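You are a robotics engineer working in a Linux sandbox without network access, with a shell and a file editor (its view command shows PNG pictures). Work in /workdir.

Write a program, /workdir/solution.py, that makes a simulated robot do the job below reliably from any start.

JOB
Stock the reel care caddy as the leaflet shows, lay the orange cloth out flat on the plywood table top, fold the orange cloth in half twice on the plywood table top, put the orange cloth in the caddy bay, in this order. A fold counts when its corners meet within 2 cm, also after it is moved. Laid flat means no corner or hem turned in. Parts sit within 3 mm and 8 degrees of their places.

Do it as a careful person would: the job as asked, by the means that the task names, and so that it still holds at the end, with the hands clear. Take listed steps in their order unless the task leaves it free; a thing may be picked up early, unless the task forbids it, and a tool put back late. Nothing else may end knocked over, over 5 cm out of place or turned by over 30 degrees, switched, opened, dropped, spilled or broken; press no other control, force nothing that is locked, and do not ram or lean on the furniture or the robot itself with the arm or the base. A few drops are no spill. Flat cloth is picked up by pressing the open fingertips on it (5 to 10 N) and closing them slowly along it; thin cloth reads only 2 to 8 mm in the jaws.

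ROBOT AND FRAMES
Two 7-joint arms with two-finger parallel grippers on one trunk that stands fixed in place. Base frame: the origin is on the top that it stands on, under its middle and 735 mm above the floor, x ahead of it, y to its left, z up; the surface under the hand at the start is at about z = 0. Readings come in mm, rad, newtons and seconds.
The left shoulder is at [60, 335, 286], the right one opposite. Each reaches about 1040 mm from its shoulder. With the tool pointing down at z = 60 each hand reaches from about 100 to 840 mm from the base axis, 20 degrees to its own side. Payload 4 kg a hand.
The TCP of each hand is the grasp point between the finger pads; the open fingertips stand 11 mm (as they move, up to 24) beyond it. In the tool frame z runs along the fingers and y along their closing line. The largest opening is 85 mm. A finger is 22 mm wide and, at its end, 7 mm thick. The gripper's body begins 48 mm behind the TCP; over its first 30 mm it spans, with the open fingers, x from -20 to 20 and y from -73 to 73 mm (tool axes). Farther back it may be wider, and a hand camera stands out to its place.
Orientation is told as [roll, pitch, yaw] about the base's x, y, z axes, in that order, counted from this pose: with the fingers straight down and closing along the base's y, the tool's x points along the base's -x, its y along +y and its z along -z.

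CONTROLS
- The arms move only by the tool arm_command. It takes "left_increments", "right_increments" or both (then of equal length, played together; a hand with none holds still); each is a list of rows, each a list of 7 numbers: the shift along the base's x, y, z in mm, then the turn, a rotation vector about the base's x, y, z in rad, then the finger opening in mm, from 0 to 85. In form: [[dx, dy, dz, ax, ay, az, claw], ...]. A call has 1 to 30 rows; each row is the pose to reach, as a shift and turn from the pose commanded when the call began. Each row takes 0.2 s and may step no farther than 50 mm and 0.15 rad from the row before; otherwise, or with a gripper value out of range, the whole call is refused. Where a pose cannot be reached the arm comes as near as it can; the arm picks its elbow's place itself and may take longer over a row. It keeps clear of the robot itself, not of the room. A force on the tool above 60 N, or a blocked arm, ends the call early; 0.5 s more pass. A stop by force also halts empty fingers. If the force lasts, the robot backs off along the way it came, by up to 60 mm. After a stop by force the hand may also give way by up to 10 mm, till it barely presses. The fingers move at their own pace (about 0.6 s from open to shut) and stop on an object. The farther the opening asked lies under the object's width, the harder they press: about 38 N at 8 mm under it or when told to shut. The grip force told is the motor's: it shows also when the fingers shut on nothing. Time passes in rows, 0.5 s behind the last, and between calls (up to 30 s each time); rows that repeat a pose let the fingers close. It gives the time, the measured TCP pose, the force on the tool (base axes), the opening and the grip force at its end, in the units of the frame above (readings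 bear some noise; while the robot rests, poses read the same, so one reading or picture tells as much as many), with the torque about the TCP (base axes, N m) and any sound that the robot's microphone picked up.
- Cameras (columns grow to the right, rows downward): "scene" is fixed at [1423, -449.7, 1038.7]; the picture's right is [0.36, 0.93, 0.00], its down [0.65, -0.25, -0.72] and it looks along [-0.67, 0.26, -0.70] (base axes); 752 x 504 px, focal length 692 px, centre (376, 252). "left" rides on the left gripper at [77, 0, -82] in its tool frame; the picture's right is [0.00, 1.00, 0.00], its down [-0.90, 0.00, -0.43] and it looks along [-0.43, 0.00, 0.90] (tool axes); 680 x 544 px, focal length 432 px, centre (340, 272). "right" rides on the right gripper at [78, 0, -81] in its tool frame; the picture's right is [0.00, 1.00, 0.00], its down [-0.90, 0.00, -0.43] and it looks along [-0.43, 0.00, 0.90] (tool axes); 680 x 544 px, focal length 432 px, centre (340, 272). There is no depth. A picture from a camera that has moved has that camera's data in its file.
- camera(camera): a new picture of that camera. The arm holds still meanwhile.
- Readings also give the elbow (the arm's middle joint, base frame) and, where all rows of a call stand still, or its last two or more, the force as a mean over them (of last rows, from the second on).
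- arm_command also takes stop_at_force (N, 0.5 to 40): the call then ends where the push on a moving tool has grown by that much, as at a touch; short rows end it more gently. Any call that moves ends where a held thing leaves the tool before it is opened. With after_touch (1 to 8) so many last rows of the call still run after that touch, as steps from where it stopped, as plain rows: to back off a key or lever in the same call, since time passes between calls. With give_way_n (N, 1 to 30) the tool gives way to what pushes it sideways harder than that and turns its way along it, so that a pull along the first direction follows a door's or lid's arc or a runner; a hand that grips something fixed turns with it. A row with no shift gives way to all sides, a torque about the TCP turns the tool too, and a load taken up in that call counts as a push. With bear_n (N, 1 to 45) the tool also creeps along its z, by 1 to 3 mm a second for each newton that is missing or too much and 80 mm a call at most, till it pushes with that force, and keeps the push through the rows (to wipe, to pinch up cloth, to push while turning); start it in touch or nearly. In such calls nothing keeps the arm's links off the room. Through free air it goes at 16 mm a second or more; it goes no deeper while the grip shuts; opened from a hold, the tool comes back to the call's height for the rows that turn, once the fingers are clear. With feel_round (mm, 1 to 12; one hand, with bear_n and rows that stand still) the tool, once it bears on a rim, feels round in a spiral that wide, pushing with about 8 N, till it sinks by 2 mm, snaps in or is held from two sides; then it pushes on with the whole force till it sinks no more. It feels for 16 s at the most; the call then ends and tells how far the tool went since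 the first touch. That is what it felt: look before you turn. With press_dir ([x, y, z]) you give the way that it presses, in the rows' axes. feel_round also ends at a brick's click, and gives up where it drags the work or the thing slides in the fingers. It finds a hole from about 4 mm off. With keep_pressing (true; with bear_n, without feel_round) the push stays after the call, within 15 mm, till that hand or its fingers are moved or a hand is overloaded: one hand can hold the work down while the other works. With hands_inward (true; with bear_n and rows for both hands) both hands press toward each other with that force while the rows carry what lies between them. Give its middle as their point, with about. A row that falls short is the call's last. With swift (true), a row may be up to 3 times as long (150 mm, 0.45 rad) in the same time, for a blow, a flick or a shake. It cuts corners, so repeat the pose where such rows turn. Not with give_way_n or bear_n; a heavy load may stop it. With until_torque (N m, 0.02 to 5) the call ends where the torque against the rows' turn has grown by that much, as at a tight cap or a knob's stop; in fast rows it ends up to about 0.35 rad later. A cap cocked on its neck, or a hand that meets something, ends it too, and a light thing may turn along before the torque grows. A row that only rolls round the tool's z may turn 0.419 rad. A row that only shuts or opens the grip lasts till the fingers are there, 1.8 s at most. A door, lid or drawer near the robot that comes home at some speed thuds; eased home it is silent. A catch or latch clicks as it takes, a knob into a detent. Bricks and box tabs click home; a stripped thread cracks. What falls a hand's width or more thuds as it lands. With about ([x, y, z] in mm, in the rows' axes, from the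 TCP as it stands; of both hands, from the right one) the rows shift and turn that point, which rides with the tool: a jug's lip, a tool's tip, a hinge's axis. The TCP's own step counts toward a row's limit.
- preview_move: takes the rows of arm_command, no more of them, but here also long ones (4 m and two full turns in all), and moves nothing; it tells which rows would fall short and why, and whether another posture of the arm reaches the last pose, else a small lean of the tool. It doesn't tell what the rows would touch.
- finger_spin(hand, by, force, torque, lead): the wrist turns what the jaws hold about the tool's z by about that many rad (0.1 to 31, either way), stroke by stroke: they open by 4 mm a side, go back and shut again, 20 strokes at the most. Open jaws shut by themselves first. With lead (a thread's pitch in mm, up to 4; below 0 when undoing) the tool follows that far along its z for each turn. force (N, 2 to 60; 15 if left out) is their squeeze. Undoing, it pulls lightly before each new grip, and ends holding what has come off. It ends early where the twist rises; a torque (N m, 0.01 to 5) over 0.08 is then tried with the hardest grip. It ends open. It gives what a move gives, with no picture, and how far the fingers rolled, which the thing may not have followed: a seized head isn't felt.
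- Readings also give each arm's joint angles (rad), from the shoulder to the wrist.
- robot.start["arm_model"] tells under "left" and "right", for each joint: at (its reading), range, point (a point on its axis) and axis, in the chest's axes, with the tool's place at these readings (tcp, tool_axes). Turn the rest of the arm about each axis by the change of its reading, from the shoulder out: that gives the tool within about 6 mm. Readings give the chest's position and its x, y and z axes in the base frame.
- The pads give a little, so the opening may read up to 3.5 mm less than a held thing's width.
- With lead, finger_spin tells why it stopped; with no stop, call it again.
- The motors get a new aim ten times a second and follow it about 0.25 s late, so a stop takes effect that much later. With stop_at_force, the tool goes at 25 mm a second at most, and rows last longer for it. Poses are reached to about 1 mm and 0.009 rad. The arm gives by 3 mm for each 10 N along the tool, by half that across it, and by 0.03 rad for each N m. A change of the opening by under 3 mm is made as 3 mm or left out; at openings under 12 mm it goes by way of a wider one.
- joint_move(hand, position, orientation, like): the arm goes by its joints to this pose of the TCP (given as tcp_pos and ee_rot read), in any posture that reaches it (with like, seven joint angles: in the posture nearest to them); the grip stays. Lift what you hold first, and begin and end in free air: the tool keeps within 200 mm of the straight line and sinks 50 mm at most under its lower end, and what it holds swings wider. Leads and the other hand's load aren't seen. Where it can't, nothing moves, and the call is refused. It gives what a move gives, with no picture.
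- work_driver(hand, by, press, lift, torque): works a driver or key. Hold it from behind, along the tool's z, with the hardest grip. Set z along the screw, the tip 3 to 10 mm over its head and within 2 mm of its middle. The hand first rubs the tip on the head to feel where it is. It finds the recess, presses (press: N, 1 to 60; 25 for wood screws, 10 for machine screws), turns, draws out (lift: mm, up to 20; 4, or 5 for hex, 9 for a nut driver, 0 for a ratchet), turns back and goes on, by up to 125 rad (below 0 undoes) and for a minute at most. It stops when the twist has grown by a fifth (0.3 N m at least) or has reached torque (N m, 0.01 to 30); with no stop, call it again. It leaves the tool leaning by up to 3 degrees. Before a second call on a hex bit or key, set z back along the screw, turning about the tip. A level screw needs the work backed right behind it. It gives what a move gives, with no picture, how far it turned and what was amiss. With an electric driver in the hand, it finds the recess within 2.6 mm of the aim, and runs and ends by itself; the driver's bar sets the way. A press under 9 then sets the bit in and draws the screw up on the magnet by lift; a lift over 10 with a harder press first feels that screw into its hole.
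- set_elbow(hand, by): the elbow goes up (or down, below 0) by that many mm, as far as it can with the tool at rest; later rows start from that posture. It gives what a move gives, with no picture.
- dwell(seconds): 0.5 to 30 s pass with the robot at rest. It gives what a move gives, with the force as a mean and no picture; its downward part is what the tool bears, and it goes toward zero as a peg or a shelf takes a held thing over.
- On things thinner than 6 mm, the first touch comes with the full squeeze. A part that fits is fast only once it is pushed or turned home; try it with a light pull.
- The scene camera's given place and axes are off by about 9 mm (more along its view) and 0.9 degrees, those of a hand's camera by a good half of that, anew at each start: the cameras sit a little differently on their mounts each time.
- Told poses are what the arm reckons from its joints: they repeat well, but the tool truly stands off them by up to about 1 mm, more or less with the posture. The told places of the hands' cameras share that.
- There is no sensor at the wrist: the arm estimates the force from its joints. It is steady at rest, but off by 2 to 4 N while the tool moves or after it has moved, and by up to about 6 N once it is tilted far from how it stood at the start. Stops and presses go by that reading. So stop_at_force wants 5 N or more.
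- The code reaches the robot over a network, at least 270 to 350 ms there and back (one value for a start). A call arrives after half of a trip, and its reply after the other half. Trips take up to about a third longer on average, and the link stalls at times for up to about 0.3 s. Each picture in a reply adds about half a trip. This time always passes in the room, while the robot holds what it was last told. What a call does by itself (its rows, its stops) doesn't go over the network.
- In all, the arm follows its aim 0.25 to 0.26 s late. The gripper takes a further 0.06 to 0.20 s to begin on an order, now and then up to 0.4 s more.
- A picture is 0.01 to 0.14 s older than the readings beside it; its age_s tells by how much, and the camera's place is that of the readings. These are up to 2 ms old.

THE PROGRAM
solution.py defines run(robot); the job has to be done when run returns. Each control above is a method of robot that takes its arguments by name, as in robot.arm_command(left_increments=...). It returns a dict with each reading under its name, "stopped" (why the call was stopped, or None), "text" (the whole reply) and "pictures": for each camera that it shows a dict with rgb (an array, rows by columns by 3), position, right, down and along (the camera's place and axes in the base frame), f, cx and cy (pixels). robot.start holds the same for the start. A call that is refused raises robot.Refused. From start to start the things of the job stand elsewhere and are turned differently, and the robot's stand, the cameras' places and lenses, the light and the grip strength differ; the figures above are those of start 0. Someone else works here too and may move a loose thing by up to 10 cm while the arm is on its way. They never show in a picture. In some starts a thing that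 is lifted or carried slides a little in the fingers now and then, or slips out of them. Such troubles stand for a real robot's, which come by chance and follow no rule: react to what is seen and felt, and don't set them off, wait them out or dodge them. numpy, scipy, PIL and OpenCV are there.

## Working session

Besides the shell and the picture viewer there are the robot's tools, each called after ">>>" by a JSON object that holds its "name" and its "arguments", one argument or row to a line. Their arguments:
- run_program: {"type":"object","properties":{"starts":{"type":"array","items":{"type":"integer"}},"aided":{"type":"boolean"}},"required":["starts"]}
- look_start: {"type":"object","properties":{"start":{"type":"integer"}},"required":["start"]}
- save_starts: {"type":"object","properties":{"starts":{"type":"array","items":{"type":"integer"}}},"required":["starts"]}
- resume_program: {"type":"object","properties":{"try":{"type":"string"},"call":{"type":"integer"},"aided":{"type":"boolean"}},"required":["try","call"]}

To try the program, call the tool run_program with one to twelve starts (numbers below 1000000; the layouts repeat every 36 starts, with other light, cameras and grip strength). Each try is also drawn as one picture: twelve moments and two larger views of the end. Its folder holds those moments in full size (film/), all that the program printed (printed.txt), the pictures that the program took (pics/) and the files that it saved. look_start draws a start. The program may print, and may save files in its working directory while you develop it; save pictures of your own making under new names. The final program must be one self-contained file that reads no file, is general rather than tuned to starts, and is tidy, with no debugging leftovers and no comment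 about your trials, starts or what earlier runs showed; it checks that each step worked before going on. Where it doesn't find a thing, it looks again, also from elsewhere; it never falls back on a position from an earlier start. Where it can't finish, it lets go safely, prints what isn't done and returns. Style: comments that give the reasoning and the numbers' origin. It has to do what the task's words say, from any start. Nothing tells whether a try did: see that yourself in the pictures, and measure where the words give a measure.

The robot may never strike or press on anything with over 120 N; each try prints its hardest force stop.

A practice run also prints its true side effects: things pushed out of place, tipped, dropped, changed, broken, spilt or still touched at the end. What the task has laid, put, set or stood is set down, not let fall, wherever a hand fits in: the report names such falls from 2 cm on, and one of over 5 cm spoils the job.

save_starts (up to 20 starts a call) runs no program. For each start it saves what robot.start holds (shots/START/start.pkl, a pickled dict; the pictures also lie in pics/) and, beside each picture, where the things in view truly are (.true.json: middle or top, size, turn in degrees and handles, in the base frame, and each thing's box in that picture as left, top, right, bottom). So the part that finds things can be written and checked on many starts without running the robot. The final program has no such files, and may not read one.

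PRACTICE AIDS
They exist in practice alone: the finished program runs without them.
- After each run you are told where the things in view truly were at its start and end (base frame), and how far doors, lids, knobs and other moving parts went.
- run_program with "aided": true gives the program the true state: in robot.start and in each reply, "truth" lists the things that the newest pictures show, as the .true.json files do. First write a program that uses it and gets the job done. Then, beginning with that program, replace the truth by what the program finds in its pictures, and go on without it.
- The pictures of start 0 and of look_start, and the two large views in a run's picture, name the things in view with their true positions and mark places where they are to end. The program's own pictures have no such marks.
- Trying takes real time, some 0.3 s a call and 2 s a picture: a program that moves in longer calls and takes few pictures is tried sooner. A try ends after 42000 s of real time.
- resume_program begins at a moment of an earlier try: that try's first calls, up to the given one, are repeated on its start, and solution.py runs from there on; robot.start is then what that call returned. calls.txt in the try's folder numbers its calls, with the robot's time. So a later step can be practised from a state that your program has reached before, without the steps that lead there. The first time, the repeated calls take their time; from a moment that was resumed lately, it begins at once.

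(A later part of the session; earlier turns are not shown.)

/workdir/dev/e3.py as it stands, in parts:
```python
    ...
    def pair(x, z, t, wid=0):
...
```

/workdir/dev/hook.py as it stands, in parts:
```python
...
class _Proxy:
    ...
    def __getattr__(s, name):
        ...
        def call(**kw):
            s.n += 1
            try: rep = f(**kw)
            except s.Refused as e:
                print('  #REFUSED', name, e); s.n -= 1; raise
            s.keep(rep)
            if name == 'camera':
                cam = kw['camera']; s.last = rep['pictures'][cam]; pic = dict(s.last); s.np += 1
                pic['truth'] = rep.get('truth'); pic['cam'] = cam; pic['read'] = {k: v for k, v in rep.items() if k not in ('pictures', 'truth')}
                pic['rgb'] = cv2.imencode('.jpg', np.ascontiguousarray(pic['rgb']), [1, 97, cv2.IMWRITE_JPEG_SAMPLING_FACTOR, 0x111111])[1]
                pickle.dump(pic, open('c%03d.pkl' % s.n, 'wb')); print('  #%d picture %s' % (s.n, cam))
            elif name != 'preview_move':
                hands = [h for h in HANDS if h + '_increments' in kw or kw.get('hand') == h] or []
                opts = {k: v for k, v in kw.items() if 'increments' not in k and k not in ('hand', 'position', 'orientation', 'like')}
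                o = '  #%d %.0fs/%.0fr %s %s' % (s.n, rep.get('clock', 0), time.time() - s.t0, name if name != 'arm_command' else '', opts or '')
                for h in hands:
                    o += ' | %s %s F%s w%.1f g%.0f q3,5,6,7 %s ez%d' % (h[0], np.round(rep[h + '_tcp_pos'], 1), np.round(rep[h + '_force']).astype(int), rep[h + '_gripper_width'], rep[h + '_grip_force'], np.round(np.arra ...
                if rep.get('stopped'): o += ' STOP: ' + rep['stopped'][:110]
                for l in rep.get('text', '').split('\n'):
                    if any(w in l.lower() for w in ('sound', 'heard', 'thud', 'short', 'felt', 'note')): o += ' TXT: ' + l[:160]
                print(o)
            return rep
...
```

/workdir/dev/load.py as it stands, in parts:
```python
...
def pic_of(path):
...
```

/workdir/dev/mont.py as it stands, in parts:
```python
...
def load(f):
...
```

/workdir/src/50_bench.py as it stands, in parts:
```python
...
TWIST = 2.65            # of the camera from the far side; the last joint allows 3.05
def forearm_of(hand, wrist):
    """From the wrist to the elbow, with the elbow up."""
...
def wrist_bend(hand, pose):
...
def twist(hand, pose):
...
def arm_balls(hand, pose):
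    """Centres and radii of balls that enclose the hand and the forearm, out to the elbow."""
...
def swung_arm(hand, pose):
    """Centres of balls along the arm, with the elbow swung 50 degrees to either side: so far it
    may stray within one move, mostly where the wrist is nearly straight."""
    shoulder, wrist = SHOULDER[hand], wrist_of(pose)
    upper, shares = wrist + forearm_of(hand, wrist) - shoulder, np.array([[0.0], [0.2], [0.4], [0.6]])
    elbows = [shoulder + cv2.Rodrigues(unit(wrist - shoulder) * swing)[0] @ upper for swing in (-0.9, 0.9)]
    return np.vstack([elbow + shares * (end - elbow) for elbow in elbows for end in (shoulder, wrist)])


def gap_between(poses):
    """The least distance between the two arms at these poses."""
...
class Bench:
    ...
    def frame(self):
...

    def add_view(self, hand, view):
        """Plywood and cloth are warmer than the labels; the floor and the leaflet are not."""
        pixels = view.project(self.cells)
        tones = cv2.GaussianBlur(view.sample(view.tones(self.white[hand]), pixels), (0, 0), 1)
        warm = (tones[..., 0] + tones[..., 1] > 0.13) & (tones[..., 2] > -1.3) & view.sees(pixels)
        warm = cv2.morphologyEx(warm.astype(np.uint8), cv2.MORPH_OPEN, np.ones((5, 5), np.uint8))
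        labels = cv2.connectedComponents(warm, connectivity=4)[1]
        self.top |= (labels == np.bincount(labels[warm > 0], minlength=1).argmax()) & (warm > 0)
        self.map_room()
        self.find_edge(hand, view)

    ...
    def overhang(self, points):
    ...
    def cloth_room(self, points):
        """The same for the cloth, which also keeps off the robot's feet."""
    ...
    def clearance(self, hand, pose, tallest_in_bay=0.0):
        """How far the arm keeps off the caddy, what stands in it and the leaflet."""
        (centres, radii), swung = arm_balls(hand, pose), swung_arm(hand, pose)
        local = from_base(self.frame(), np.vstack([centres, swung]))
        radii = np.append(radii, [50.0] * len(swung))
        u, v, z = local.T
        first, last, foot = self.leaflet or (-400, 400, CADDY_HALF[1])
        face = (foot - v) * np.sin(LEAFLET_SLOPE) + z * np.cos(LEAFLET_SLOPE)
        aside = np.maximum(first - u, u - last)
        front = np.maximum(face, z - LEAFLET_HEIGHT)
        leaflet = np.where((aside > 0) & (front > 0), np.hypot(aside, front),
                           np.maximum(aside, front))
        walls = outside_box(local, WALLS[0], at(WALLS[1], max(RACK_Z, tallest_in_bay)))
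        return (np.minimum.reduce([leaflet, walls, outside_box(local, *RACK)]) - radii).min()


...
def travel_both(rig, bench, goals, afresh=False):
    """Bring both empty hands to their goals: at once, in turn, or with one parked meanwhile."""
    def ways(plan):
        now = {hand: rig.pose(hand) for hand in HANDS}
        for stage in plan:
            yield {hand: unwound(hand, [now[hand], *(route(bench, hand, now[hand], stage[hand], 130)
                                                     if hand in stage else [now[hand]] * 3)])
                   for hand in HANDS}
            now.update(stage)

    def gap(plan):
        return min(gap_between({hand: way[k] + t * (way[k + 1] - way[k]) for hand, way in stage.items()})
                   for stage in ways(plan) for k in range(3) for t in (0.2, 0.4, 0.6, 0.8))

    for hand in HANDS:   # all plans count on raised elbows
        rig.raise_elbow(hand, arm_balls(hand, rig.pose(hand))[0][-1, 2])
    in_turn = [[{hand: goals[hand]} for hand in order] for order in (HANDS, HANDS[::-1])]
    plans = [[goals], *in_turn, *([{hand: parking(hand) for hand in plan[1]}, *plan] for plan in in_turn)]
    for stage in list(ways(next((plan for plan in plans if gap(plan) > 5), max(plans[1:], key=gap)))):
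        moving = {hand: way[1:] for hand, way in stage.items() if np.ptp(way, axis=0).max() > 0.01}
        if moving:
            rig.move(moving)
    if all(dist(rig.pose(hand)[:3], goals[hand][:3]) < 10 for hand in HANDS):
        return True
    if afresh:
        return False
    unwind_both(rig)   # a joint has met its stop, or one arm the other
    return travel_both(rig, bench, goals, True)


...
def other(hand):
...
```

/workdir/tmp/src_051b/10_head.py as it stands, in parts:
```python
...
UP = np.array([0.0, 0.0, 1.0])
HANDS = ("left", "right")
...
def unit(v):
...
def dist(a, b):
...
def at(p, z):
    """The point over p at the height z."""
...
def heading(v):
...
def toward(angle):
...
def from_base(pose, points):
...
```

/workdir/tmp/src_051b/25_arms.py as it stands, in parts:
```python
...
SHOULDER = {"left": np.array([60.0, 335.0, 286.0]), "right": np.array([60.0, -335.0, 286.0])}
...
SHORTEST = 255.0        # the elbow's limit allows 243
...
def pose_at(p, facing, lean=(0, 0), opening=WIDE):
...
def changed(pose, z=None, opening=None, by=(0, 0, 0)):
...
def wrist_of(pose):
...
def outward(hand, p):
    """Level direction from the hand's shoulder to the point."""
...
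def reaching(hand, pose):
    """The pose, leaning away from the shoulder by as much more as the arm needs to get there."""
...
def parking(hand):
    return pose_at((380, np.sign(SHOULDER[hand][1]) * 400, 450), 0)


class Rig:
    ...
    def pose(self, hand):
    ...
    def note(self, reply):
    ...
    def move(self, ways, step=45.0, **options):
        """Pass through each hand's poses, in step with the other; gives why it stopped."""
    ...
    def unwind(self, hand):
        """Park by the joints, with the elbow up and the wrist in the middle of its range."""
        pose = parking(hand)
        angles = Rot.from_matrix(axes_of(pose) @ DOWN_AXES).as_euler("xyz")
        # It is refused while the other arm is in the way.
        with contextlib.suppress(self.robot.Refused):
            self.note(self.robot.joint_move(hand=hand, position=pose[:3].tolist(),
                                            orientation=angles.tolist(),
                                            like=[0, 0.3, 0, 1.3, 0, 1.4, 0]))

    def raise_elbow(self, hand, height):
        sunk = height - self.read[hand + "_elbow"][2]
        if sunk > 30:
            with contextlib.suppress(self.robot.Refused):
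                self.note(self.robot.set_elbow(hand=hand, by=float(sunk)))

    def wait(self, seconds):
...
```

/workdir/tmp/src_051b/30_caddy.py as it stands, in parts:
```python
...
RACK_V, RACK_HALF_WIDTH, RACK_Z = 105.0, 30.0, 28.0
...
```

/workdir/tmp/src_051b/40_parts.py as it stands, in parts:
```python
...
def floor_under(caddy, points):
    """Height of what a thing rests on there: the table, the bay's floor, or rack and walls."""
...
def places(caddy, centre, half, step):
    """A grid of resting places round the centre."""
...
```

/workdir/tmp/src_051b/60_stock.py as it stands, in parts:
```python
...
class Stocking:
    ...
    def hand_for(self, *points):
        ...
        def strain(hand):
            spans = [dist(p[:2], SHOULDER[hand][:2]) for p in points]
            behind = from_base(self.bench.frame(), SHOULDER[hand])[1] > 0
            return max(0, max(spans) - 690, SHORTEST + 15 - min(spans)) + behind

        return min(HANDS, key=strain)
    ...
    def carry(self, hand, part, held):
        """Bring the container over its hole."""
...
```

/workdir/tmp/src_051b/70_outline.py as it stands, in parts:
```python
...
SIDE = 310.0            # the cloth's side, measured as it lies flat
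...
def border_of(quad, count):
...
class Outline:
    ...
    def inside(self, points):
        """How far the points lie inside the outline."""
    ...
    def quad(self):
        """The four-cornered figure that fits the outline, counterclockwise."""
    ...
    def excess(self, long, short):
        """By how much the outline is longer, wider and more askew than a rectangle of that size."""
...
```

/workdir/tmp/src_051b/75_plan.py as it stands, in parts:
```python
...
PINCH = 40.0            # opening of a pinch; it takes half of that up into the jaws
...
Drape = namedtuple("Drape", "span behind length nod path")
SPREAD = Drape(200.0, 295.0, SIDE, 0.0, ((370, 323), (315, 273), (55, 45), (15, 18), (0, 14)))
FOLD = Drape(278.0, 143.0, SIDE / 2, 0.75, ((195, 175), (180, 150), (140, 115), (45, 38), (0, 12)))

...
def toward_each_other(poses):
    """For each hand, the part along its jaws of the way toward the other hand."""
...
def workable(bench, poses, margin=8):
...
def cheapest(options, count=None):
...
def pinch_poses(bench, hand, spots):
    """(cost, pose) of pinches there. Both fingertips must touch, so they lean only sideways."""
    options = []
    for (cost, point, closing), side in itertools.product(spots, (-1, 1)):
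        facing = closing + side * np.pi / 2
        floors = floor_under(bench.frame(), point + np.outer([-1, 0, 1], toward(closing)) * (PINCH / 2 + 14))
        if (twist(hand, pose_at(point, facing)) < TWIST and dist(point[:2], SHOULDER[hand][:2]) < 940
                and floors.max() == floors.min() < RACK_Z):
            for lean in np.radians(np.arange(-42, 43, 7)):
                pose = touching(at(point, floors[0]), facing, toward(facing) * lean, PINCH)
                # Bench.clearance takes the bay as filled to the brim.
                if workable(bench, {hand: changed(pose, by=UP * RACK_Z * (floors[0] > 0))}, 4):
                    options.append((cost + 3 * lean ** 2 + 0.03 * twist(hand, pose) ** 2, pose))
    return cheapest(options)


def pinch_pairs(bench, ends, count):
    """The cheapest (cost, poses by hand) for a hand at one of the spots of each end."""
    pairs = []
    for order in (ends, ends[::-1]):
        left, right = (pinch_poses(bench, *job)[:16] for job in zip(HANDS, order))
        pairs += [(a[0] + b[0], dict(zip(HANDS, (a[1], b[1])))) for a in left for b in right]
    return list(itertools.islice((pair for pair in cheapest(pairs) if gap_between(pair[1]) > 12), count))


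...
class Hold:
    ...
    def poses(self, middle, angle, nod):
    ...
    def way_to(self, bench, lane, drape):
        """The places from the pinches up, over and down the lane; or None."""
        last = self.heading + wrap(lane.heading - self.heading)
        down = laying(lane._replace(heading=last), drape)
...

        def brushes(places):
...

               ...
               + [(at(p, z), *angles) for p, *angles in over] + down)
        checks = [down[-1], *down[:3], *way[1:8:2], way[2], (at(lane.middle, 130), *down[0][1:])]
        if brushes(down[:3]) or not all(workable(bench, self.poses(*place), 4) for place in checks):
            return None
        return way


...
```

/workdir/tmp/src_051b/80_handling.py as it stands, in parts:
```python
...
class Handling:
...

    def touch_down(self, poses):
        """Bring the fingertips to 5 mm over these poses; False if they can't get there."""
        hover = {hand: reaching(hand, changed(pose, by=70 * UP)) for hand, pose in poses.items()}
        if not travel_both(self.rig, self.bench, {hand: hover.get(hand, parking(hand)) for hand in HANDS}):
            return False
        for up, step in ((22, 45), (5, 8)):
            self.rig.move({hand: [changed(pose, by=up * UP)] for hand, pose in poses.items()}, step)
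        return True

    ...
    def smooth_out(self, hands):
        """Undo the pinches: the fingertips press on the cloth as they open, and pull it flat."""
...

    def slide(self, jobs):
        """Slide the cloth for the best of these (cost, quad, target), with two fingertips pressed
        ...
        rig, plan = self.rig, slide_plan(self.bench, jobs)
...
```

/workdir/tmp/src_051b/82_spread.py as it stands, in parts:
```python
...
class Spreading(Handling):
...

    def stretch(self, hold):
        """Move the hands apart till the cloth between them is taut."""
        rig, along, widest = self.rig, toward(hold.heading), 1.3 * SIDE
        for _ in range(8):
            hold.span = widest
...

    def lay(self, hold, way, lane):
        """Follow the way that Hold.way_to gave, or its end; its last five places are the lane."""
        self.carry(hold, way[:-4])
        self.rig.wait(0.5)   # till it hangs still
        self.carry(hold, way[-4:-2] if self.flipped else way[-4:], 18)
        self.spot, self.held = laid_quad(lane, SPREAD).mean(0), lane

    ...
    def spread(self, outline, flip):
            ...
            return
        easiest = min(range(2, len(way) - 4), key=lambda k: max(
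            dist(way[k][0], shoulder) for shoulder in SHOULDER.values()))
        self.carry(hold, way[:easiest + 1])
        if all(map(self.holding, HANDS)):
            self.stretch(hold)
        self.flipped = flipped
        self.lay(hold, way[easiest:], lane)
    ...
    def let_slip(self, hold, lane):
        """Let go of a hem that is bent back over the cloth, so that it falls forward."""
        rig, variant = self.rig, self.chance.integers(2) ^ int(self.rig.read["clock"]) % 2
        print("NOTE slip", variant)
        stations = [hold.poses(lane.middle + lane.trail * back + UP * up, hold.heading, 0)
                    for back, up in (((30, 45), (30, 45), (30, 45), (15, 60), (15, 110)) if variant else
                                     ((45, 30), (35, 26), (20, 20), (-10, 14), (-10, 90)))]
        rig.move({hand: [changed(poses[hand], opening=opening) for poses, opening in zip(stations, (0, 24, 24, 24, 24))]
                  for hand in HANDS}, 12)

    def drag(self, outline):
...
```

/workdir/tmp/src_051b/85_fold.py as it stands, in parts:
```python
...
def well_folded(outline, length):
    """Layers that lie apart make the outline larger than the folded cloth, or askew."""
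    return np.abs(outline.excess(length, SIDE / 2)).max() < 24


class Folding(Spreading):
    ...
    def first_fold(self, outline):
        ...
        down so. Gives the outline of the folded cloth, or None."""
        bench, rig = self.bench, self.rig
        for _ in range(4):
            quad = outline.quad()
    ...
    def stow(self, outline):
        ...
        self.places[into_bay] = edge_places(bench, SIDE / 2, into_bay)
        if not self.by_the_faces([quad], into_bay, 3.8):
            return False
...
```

```bash
cd /workdir; python3 - <<'E'
exec(open('/workdir/dev/load.py').read())
fs=sorted(glob.glob('runs/051_start31/c*.pkl'))
print([(f[-7:-4],t['centre'][:2],t['yaw']) for f in fs for t in pic_of(f)['truth'] if 'leaflet' in t['name']][-8:])
print([(f[-7:-4],t['centre'][:2]) for f in fs for t in pic_of(f)['truth'] if t['name'].endswith('caddy')][-5:])
E
awk '/^  #[0-9]/{n=substr($1,2)+0} n>143&&n<=168' runs/051_start31/log.txt | grep -v -E '^EV|picture' | sed -e 's/F\[[^]]*\]//g' -e 's/q3,5,6,7//g' -e 's/the commanded.*//' -e 's/stopped in//' | cut -c1-230
```

```text
[('119', [469.0, -17.0], -40.0), ('122', [469.0, -17.0], -40.0), ('125', [469.0, -17.0], -40.0), ('128', [469.0, -17.0], -40.0), ('132', [469.0, -17.0], -40.0), ('140', [469.0, -17.0], -40.0), ('320', [495.0, 31.0], -17.0), ('339', [495.0, 31.0], -17.0)]
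[('280', [275.0, -202.0]), ('283', [275.0, -202.0]), ('318', [275.0, -202.0]), ('320', [275.0, -202.0]), ('339', [275.0, -202.0])]
  #144 346s/953r   | r [ 570.  -463.5   92.8]  w40.5 g0  [ 0.3 -0.2  0.9 -1.2] ez594
  #145 348s/962r   | l [ 623.5 -379.9   46.1]  w40.5 g0  [-0.   0.4  0.5 -0.5] ez381 | r [ 570.2 -464.5   44.4]  w40.5 g0  [ 0.3 -0.3  0.8 -1.2] ez573
  #146 350s/981r   | l [ 623.  -378.9   30. ]  w40.5 g0  [ 0.   0.4  0.5 -0.5] ez376 | r [ 570.8 -462.9   28.8]  w40.5 g0  [ 0.3 -0.3  0.8 -1.2] ez565
  #147 353s/1024r  {'bear_n': 8, 'press_dir': [0, 0, -1]} | l [ 613.1 -395.1   26.2]  w2.7 g6  [ 0.   0.4  0.5 -0.6] ez362 | r [ 581.8 -464.7   27.1]  w4.4 g39  [ 0.3 -0.3  0.8 -1.2] ez558
  #148 355s/1042r   | l [ 609.9 -394.2   29.3]  w2.7 g6  [ 0.   0.4  0.5 -0.6] ez366 | r [ 579.5 -464.1   34.4]  w4.4 g39  [ 0.3 -0.3  0.8 -1.2] ez561
NOTE pinch True [2.7, 4.4] [[623.04, -379.33, 24.65, -0.69, 0.57, -0.46, 40.0], [570.44, -463.76, 22.92, -1.66, 0.0, 0.0, 40.0]]
  #149 363s/1238r   | l [ 613.1 -381.7   45.1]  w2.7 g6  [-0.5  1.6  0.5 -1.2] ez385 | r [ 563.6 -453.6   58.8]  w4.1 g40  [-1.6  2.3  1.9 -3. ] ez270 TXT: right hand out of reach, approached as far as the arm can: row 8 (row 8: t
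  #REFUSED arm_command row 1 steps farther than a row can; nothing moved
  #150 365s/1284r  {'stop_at_force': 6} | l [ 614.  -375.6   47.8]  w2.7 g6  [-0.5  1.5  0.5 -1.2] ez390 | r [ 568.3 -450.4   63.5]  w4.1 g40  [-1.6  2.3  1.9 -3. ] ez277 STOP:  row 1 (left hand): the force on the tool changed by 
  #151 367s/1323r  {'stop_at_force': 6} | l [ 612.4 -369.9   55.2]  w2.7 g6  [-0.5  1.5  0.5 -1.2] ez398 | r [ 576.9 -450.3   69.6]  w4.1 g40  [-1.6  2.3  1.9 -3. ] ez288 STOP:  row 1 (left hand): the force on the tool changed by 
  #152 368s/1361r  {'stop_at_force': 6} | l [ 611.  -364.    60.7]  w2.7 g6  [-0.5  1.5  0.6 -1.2] ez406 | r [ 583.3 -448.8   76.9]  w4.1 g40  [-1.6  2.3  1.9 -2.9] ez297 STOP:  row 1 (right hand): the force on the tool changed by
  #153 370s/1392r  {'stop_at_force': 6} | l [ 612.2 -361.9   64.3]  w2.7 g6  [-0.5  1.5  0.6 -1.2] ez409 | r [ 587.5 -448.2   81.6]  w4.1 g40  [-1.6  2.2  1.8 -2.9] ez303 STOP:  row 1 (left hand): the force on the tool changed by 
  #154 371s/1422r  {'stop_at_force': 6} | l [ 611.3 -358.4   66.7]  w2.7 g6  [-0.5  1.4  0.6 -1.2] ez413 | r [ 591.2 -446.9   85.9]  w4.1 g40  [-1.6  2.2  1.8 -2.9] ez308 STOP:  row 1 (left hand): the force on the tool changed by 
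  #155 372s/1452r  {'stop_at_force': 6} | l [ 610.2 -357.4   68.2]  w2.7 g6  [-0.5  1.4  0.6 -1.2] ez415 | r [ 594.3 -446.8   88.1]  w4.1 g40  [-1.6  2.2  1.8 -2.8] ez311 STOP:  row 1 (left hand): the force on the tool changed by 
  #156 374s/1484r  {'stop_at_force': 6} | l [ 609.6 -356.9   70.1]  w2.7 g6  [-0.5  1.4  0.6 -1.2] ez416 | r [ 596.7 -445.    90.5]  w4.1 g40  [-1.6  2.2  1.8 -2.8] ez314 STOP:  row 1 (left hand): the force on the tool changed by 
  #157 378s/1599r  {'stop_at_force': 6} | l [ 600.2 -301.6  139.3]  w2.7 g6  [-0.7  1.2  0.7 -1.2] ez480 | r [ 656.7 -436.1  151. ]  w4.1 g40  [-1.7  2.1  1.6 -2.4] ez370 STOP:  row 5 (right hand): the force on the tool changed by
NOTE stretch 131
  #158 382s/1677r   | l [ 658.2 -208.3  340.8]  w2.7 g6  [-0.8  0.8  1.2 -1.6] ez534 | r [ 758.9 -320.1  348.7]  w4.1 g39  [-1.8  1.6  1.8 -0.7] ez487
  #159 384s/1691r dwell {'seconds': 0.5}
  #160 390s/1762r   | l [ 392.7 -475.3   34.5]  w2.7 g6  [-0.6  0.9  0.7 -2.2] ez380 | r [ 496.  -576.1   38.3]  w4.1 g40  [-1.6  1.4  1.5 -0.8] ez349
  #161 392s/1776r   | l [ 392.6 -475.    27.7]  w2.7 g6  [-0.6  0.9  0.7 -2.2] ez377 | r [ 496.  -576.4   31.8]  w4.1 g40  [-1.5  1.5  1.5 -0.8] ez346
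  #162 396s/1816r  {'bear_n': 5, 'press_dir': [0, 0, -1]} | l [ 381.9 -462.5   32.1]  w49.0 g0  [-0.6  0.9  0.6 -2.3] ez399 | r [ 493.2 -586.4   23.5]  w49.0 g1  [-1.5  1.5  1.5 -0.8] ez340
  #163 398s/1831r   | l [ 382.  -462.3  131.1]  w48.3 g0  [-0.7  0.8  0.8 -2.2] ez446 | r [ 492.5 -585.9  121.3]  w48.3 g0  [-1.6  1.3  1.6 -0.7] ez400
NOTE laid False False
  #164 402s/1839r set_elbow {'by': 222.78363346105857} | r [ 492.  -586.4  120.8]  w48.3 g0  [-0.2  0.1  0.9  0.1] ez620
  #165 408s/1851r   | l [379. 400. 450.]  w85.3 g0  [-1.9  0.6  1.9 -0.5] ez645 | r [ 446.6 -410.9  456.8]  w85.3 g0  [-0.3 -0.   1.3  0.1] ez705
NOTE spread -1.0 [(array([ 618., -399.]), -17), (array([ 500., -535.]), -40)] Lane(middle=array([ 650., -330.,    0.]), heading=np.float64(-0.7853981633974483), trail=array([-0.71, -0.71,  0.  ])) over 0.0
  #167 415s/1870r set_elbow {'by': 61.00988866960745} | l [380.  399.5 449.8]  w85.3 g0  [-1.2  0.2  1.8  0. ] ez702
  #168 420s/1882r   | l [ 611.3 -390.4   94.7]  w39.4 g0  [-0.8  0.9  0.7 -0.2] ez379 | r [ 499.8 -534.7   93.2]  w40.1 g0  [-0.1  0.   0.8 -1. ] ez619
```

```bash
cd /workdir; ls runs/051_start31/film; python3 - <<'E'
import cv2,glob,numpy as np
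fs=sorted(glob.glob('/workdir/runs/051_start31/film/*'))[4:12]
ims=[cv2.resize(cv2.imread(f),(480,322)) for f in fs]
cv2.imwrite('/workdir/tmp/v.jpg',np.vstack([np.hstack(ims[:4]),np.hstack(ims[4:8])]),[1,80])
E
```

```text
00_0s.png
01_49s.png
02_74s.png
03_111s.png
04_148s.png
05_217s.png
06_277s.png
07_408s.png
08_516s.png
09_731s.png
10_821s.png
11_942s.png
```

View /workdir/tmp/v.jpg

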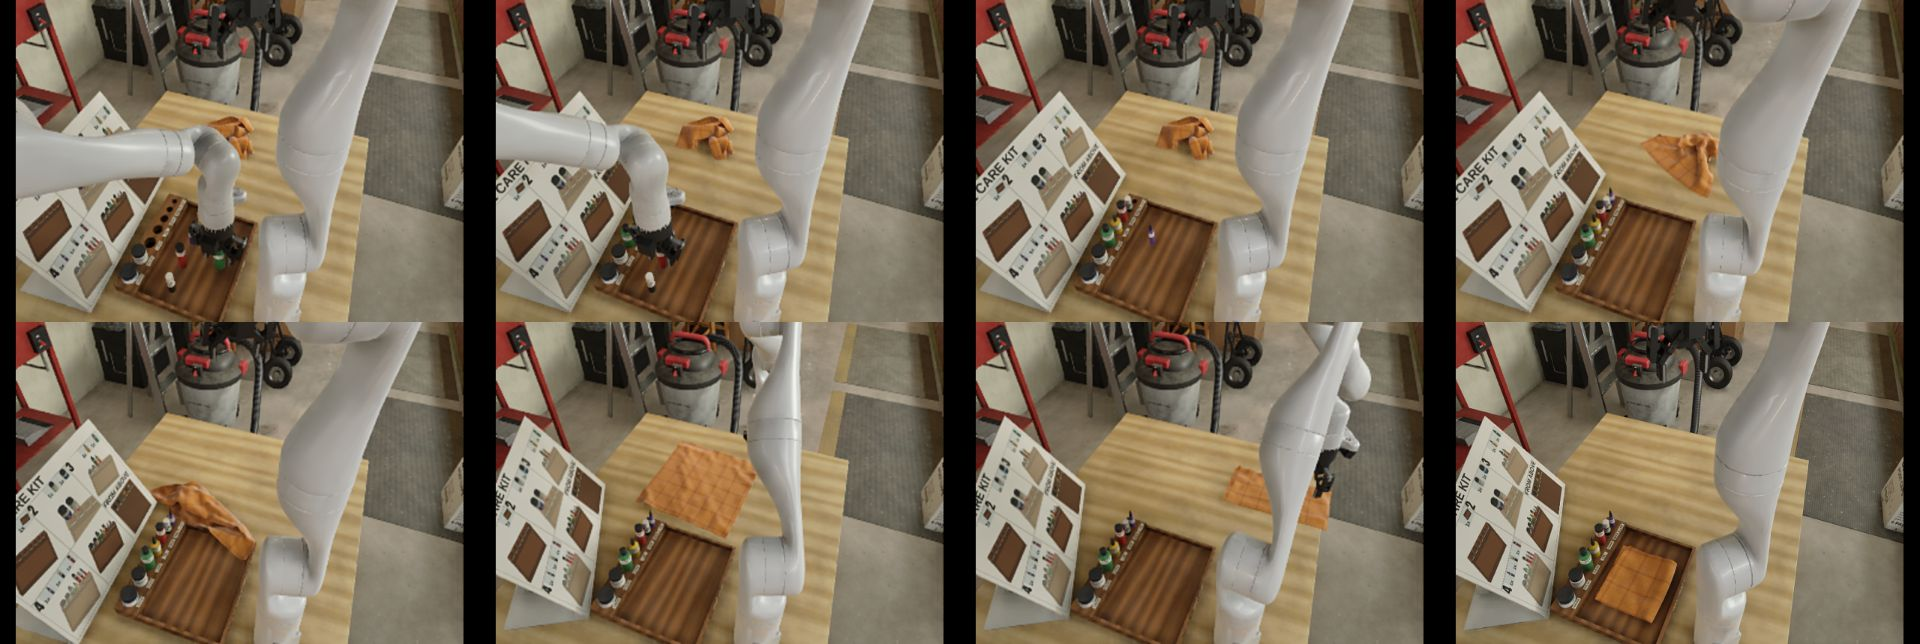

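```bash
cd /workdir; cat > dev/sub.py <<'E'
def sub(path, a, b, n=1):
    path='/workdir/src/'+path if '/' not in path else path
    s=open(path).read(); assert s.count(a)>=1,(path,a); assert n==0 or s.count(a)==n,(a,s.count(a)); open(path,'w').write(s.replace(a,b))
E
python3 - <<'E'
exec(open('/workdir/dev/sub.py').read())
B='50_bench.py'
sub(B,'''    """Centres of balls along the arm, with the elbow swung 50 degrees to either side: so far it
    may stray within one move, mostly where the wrist is nearly straight."""
    shoulder, wrist = SHOULDER[hand], wrist_of(pose)
    upper, shares = wrist + forearm_of(hand, wrist) - shoulder, np.array([[0.0], [0.2], [0.4], [0.6]])
    elbows = [shoulder + cv2.Rodrigues(unit(wrist - shoulder) * swing)[0] @ upper for swing in (-0.9, 0.9)]
''','''    """Centres of balls along the arm, with the elbow as far to either side as it may stray in
    one move: by 25 degrees, or by up to 85 where the wrist is nearly straight."""
    shoulder, wrist = SHOULDER[hand], wrist_of(pose)
    swing = unit(wrist - shoulder) * np.clip(1.8 - 2.5 * wrist_bend(hand, pose), 0.45, 1.5)
    upper, shares = wrist + forearm_of(hand, wrist) - shoulder, np.array([[0.0], [0.2], [0.4], [0.6]])
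    elbows = [shoulder + cv2.Rodrigues(side * swing)[0] @ upper for side in (-1, 1)]
''')
sub(B,'''        radii = np.append(radii, [50.0] * len(swung))''','''        radii = np.append(radii, [46.0] * len(swung))''')
sub(B,'''    def add_view(self, hand, view):''','''    def behind_the_rack(self, hand):
        """Whether that arm has to reach past the leaflet."""
        return from_base(self.frame(), SHOULDER[hand])[1] > 0

    def add_view(self, hand, view):''')
sub(B,'''        rig.raise_elbow(hand, arm_balls(hand, rig.pose(hand))[0][-1, 2])''','''        rig.raise_elbow(hand)''')
sub('60_stock.py','''            behind = from_base(self.bench.frame(), SHOULDER[hand])[1] > 0
            return max(0, max(spans) - 690, SHORTEST + 15 - min(spans)) + behind
''','''            return (max(0, max(spans) - 690, SHORTEST + 15 - min(spans))
                    + self.bench.behind_the_rack(hand))
''')
A='25_arms.py'
sub(A,'''    return pose_at((380, np.sign(SHOULDER[hand][1]) * 400, 450), 0)
''','''    """High, off the other hand's ground, and so far out that the upper arm isn't upright: there
    the first and third joints line up and drift against each other."""
    point = SHOULDER[hand] + {"left": (440, 65, 164), "right": (350, -270, 164)}[hand]
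    return pose_at(point, heading(outward(hand, point)))
''')
sub(A,'''like=[0, 0.3, 0, 1.3, 0, 1.4, 0]))''','''like=[-pose[3], 0.35, 0, 1.0, 0, 1.8, 0]))''')
sub(A,'''    def raise_elbow(self, hand, height):
        sunk = height - self.read[hand + "_elbow"][2]
        if sunk > 30:
            with contextlib.suppress(self.robot.Refused):
                self.note(self.robot.set_elbow(hand=hand, by=float(sunk)))
''','''    def raise_elbow(self, hand):
        """Swing the elbow back up if it has strayed by over 20 degrees to the side."""
        line = unit(wrist_of(self.pose(hand)) - SHOULDER[hand])
        across, upper = unit(np.cross(UP, line)), self.read[hand + "_elbow"] - SHOULDER[hand]
        aside, up = upper @ across, upper @ np.cross(line, across)
        if abs(aside) > max(0.36 * up, 45):
            with contextlib.suppress(self.robot.Refused):
                self.note(self.robot.set_elbow(hand=hand, by=float(np.hypot(aside, up) - up)))
''')
P='75_plan.py'
sub(P,'''SPREAD = Drape(200.0, 295.0, SIDE, 0.0, ((370, 323), (315, 273), (55, 45), (15, 18), (0, 14)))''',
      '''SPREAD = Drape(200.0, 295.0, SIDE, 0.0, ((370, 323), (170, 146), (55, 45), (15, 18), (0, 14)))''')
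sub(P,'''FOLD = Drape(278.0, 143.0, SIDE / 2, 0.75, ((195, 175), (180, 150), (140, 115), (45, 38), (0, 12)))''',
      '''FOLD = Drape(278.0, 143.0, SIDE / 2, 0.75, ((195, 175), (180, 150), (140, 115), (45, 38), (0, 12)))''')
sub(P,'''    return list(itertools.islice((pair for pair in cheapest(pairs) if gap_between(pair[1]) > 12), count))
''','''
    def apart(poses):   # also when they have shut, and each has come nearer by that
        return min(gap_between(poses), 6 + gap_between(
            {hand: changed(poses[hand], by=way * PINCH / 2)
             for hand, way in toward_each_other(poses).items()})) > 12

    return list(itertools.islice((pair for pair in cheapest(pairs) if apart(pair[1])), count))
''')
sub(P,'''        floors = floor_under(bench.frame(), point + np.outer([-1, 0, 1], toward(closing)) * (PINCH / 2 + 14))
        if (twist(hand, pose_at(point, facing)) < TWIST and dist(point[:2], SHOULDER[hand][:2]) < 940
                and floors.max() == floors.min() < RACK_Z):''','''        tips = point + np.outer([-1, 0, 1], toward(closing)) * (PINCH / 2 + 14)
        floors = floor_under(bench.frame(), tips)
        if (twist(hand, pose_at(point, facing)) < TWIST and dist(point[:2], SHOULDER[hand][:2]) < 940
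                and floors.max() == floors.min() < RACK_Z and bench.overhang(tips).max() < -3):''')
sub(P,'''        checks = [down[-1], *down[:3], *way[1:8:2], way[2], (at(lane.middle, 130), *down[0][1:])]
        if brushes(down[:3]) or not all(workable(bench, self.poses(*place), 4) for place in checks):
            return None
        return way
''','''        checks = [down[-1], *down[:3], *way[1:8:2], way[0], way[2], (at(lane.middle, 130), *down[0][1:])]
        return way if not brushes(down[:3]) and self.can_follow(bench, checks) else None

    def can_follow(self, bench, places):
        return all(workable(bench, self.poses(*place), 4) for place in places)
''')
H='80_handling.py'
sub(H,'''        hover = {hand: reaching(hand, changed(pose, by=70 * UP)) for hand, pose in poses.items()}
''','''        hover = {hand: reaching(hand, changed(pose, by=120 * UP)) for hand, pose in poses.items()}
''')
sub(H,'''        for up, step in ((22, 45), (5, 8)):
            self.rig.move(''','''        for up, step in ((22, 45), (5, 8)):
            self.mind_the_leaflet()
            self.rig.move(''')
sub(H,'''    def touch_down(self, poses):''','''    def mind_the_leaflet(self):
        """Before a hand goes lower: an elbow that has strayed aside would come down on it."""
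        for hand in filter(self.bench.behind_the_rack, HANDS):
            self.rig.raise_elbow(hand)

    def touch_down(self, poses):''')
sub(H,'''    def slide(self, jobs):''','''    def lower(self, hold, places):
        """Lay the hanging cloth down through these places."""
        self.rig.wait(0.5)   # till it hangs still
        for place in places:
            self.mind_the_leaflet()
            self.carry(hold, [place], 18)

    def slide(self, jobs):''')
S='82_spread.py'
sub(S,'''    def stretch(self, hold):
        """Move the hands apart till the cloth between them is taut."""
        rig, along, widest = self.rig, toward(hold.heading), 1.3 * SIDE
        for _ in range(8):''','''    def stretch(self, hold, widest):
        """Move the hands apart till the cloth between them is taut, but no wider than that."""
        rig, along = self.rig, toward(hold.heading)
        for _ in range(8):''')
sub(S,'''        self.carry(hold, way[:-4])
        self.rig.wait(0.5)   # till it hangs still
        self.carry(hold, way[-4:-2] if self.flipped else way[-4:], 18)
''','''        self.carry(hold, way[:-4])
        self.lower(hold, way[-4:-2] if self.flipped else way[-4:])
''')
sub(S,'''        easiest = min(range(2, len(way) - 4), key=lambda k: max(
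            dist(way[k][0], shoulder) for shoulder in SHOULDER.values()))
        self.carry(hold, way[:easiest + 1])
        if all(map(self.holding, HANDS)):
            self.stretch(hold)
''','''        if hold.span < SPREAD.span - 20:   # the way was planned for hands that far apart
            pinched, hold.middle = {hand: [self.rig.pose(hand)] for hand in HANDS}, way[0][0]
            self.stretch(hold, SPREAD.span)
            if hold.span < SPREAD.span - 50:
                self.rig.move(pinched, 22)
                self.smooth_out(HANDS)
                return
        easiest = min(range(2, len(way) - 4), key=lambda k: max(
            dist(way[k][0], shoulder) for shoulder in SHOULDER.values()))
        self.carry(hold, way[:easiest + 1])
        if all(map(self.holding, HANDS)):
            self.stretch(hold, 1.3 * SIDE)
        # Held by opposite corners it is wider than planned; it must then sag to fit the lane.
        while hold.span > SPREAD.span + 40 and not (
                hold.can_follow(self.bench, way[easiest:]) and self.bench.cloth_room(
                    lane.middle + np.outer([-1, 1], toward(lane.heading)) * (hold.span / 2 + 50)).min() > 15):
            hold.span -= 30
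''')
sub(S,'''        rig, variant = self.rig, self.chance.integers(2) ^ int(self.rig.read["clock"]) % 2
        print("NOTE slip", variant)
        stations = [hold.poses(lane.middle + lane.trail * back + UP * up, hold.heading, 0)
                    for back, up in (((30, 45), (30, 45), (30, 45), (15, 60), (15, 110)) if variant else
                                     ((45, 30), (35, 26), (20, 20), (-10, 14), (-10, 90)))]
        rig.move({hand: [changed(poses[hand], opening=opening) for poses, opening in zip(stations, (0, 24, 24, 24, 24))]
                  for hand in HANDS}, 12)
''','''        stations = [(hold.poses(lane.middle + lane.trail * back + UP * up, hold.heading, 0), opening)
                    for back, up, opening in ((45, 30, 0), (35, 26, 24), (20, 20, 24), (-10, 14, 24), (-10, 90, 24))]
        self.rig.move({hand: [changed(poses[hand], opening=opening) for poses, opening in stations]
                       for hand in HANDS}, 12)
''')
F='85_fold.py'
sub(F,'''            rig.wait(0.5)   # till it hangs still
            self.carry(hold, way[-4:], 18)
        self.withdraw''','''            self.lower(hold, way[-4:])
        self.withdraw''')
sub(F,'''        bench, rig = self.bench, self.rig
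        for _ in range(4):''','''        bench = self.bench
        for _ in range(4):''')
sub(F,'''into_bay, 3.8)''','''into_bay, 3.2)''')
sub(F,'''    """Layers that lie apart make the outline larger than the folded cloth, or askew."""
    return np.abs(outline.excess(length, SIDE / 2)).max() < 24
''','''    """Layers that lie apart make the outline larger than the folded cloth, or askew; a pleat that
    hides a corner dents it. A good fold is 3 mm over size, since its layers stand off the table."""
    return (np.abs(outline.excess(length, SIDE / 2) - [2, 2, 2, 2, 0]).max() < 12
            and outline.inside(border_of(outline.quad(), 50)).min() > -10)
''')
E
sed -n '/def find_edge/,/def shift_caddy/p' src/50_bench.py | tail -5; for s in 6 15 31 24; do SEED=$s N=2 V=1 python3 dev/dry2.py $s 2>&1 | grep -v -E '^  (pinch|clamp|slide|slid|tidy)' | cut -c1-190; done
```

```text
    def overhang(self, points):
        return (self.edge[0] - points) @ self.edge[1]

    def shift_caddy(self, hand, pose):
== 6 [445.13  -2.75  -0.  ]
  edge_places cpu 0.3 sim 0 
  __init__ cpu 0.8 sim 0 
Traceback (most recent call last):
  File "/workdir/dev/dry2.py", line 91, in <module>
    try: put_cloth_away(rig,b,steps)
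         ~~~~~~~~~~~~~~^^^^^^^^^^^^^
  File "<string>", line 13, in put_cloth_away
  File "/workdir/src/82_spread.py", line 159, in flatten
    outline = self.look() if anew else self.tidy(self.look())
                                                 ~~~~~~~~~^^
  File "/workdir/dev/dry2.py", line 26, in look
    ol=polygon(np.array([at(p,2) for p in G['q']])); self.spot=ol.centre; self.view_of(self.spot,height); return ol
                                                                          ~~~~~~~~~~~~^^^^^^^^^^^^^^^^^^
  File "/workdir/dev/dry2.py", line 22, in view_of_
    if pose is not None and self.bench.clearance(hand,pose)>15 and self.alone(hand,pose): return None
                                                                   ~~~~~~~~~~^^^^^^^^^^^
  File "/workdir/src/80_handling.py", line 13, in alone
    return travel_both(self.rig, self.bench, {hand: goal, other(hand): parking(other(hand))})
  File "/workdir/src/50_bench.py", line 245, in travel_both
    rig.raise_elbow(hand)
    ~~~~~~~~~~~~~~~^^^^^^
  File "/workdir/src/25_arms.py", line 171, in raise_elbow
    self.note(self.robot.set_elbow(hand=hand, by=float(np.hypot(aside, up) - up)))
              ^^^^^^^^^^^^^^^^^^^^
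AttributeError: 'Mock' object has no attribute 'set_elbow'
== 15 [ 313.28 -104.03   -0.79]
  edge_places cpu 0.3 sim 0 
  __init__ cpu 0.7 sim 0 
Traceback (most recent call last):
  File "/workdir/dev/dry2.py", line 91, in <module>
    try: put_cloth_away(rig,b,steps)
         ~~~~~~~~~~~~~~^^^^^^^^^^^^^
  File "<string>", line 13, in put_cloth_away
  File "/workdir/src/82_spread.py", line 159, in flatten
    outline = self.look() if anew else self.tidy(self.look())
                                                 ~~~~~~~~~^^
  File "/workdir/dev/dry2.py", line 26, in look
    ol=polygon(np.array([at(p,2) for p in G['q']])); self.spot=ol.centre; self.view_of(self.spot,height); return ol
                                                                          ~~~~~~~~~~~~^^^^^^^^^^^^^^^^^^
  File "/workdir/dev/dry2.py", line 22, in view_of_
    if pose is not None and self.bench.clearance(hand,pose)>15 and self.alone(hand,pose): return None
                                                                   ~~~~~~~~~~^^^^^^^^^^^
  File "/workdir/src/80_handling.py", line 13, in alone
    return travel_both(self.rig, self.bench, {hand: goal, other(hand): parking(other(hand))})
  File "/workdir/src/50_bench.py", line 245, in travel_both
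    rig.raise_elbow(hand)
    ~~~~~~~~~~~~~~~^^^^^^
  File "/workdir/src/25_arms.py", line 171, in raise_elbow
    self.note(self.robot.set_elbow(hand=hand, by=float(np.hypot(aside, up) - up)))
              ^^^^^^^^^^^^^^^^^^^^
AttributeError: 'Mock' object has no attribute 'set_elbow'
== 31 [ 276.51 -209.03   -0.79]
  edge_places cpu 0.4 sim 0 
  __init__ cpu 0.9 sim 0 
Traceback (most recent call last):
  File "/workdir/dev/dry2.py", line 91, in <module>
    try: put_cloth_away(rig,b,steps)
         ~~~~~~~~~~~~~~^^^^^^^^^^^^^
  File "<string>", line 13, in put_cloth_away
  File "/workdir/src/82_spread.py", line 159, in flatten
    outline = self.look() if anew else self.tidy(self.look())
                                                 ~~~~~~~~~^^
  File "/workdir/dev/dry2.py", line 26, in look
    ol=polygon(np.array([at(p,2) for p in G['q']])); self.spot=ol.centre; self.view_of(self.spot,height); return ol
                                                                          ~~~~~~~~~~~~^^^^^^^^^^^^^^^^^^
  File "/workdir/dev/dry2.py", line 22, in view_of_
    if pose is not None and self.bench.clearance(hand,pose)>15 and self.alone(hand,pose): return None
                                                                   ~~~~~~~~~~^^^^^^^^^^^
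  File "/workdir/src/80_handling.py", line 13, in alone
    return travel_both(self.rig, self.bench, {hand: goal, other(hand): parking(other(hand))})
  File "/workdir/src/50_bench.py", line 245, in travel_both
    rig.raise_elbow(hand)
    ~~~~~~~~~~~~~~~^^^^^^
  File "/workdir/src/25_arms.py", line 171, in raise_elbow
    self.note(self.robot.set_elbow(hand=hand, by=float(np.hypot(aside, up) - up)))
              ^^^^^^^^^^^^^^^^^^^^
AttributeError: 'Mock' object has no attribute 'set_elbow'
== 24 [394.69  -3.15   0.  ]
  edge_places cpu 0.3 sim 0 
  __init__ cpu 0.8 sim 0 
Traceback (most recent call last):
  File "/workdir/dev/dry2.py", line 91, in <module>
    try: put_cloth_away(rig,b,steps)
         ~~~~~~~~~~~~~~^^^^^^^^^^^^^
  File "<string>", line 13, in put_cloth_away
  File "/workdir/src/82_spread.py", line 159, in flatten
    outline = self.look() if anew else self.tidy(self.look())
                                                 ~~~~~~~~~^^
  File "/workdir/dev/dry2.py", line 26, in look
    ol=polygon(np.array([at(p,2) for p in G['q']])); self.spot=ol.centre; self.view_of(self.spot,height); return ol
                                                                          ~~~~~~~~~~~~^^^^^^^^^^^^^^^^^^
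  File "/workdir/dev/dry2.py", line 22, in view_of_
    if pose is not None and self.bench.clearance(hand,pose)>15 and self.alone(hand,pose): return None
                                                                   ~~~~~~~~~~^^^^^^^^^^^
  File "/workdir/src/80_handling.py", line 13, in alone
    return travel_both(self.rig, self.bench, {hand: goal, other(hand): parking(other(hand))})
  File "/workdir/src/50_bench.py", line 245, in travel_both
    rig.raise_elbow(hand)
    ~~~~~~~~~~~~~~~^^^^^^
  File "/workdir/src/25_arms.py", line 171, in raise_elbow
    self.note(self.robot.set_elbow(hand=hand, by=float(np.hypot(aside, up) - up)))
              ^^^^^^^^^^^^^^^^^^^^
AttributeError: 'Mock' object has no attribute 'set_elbow'
```

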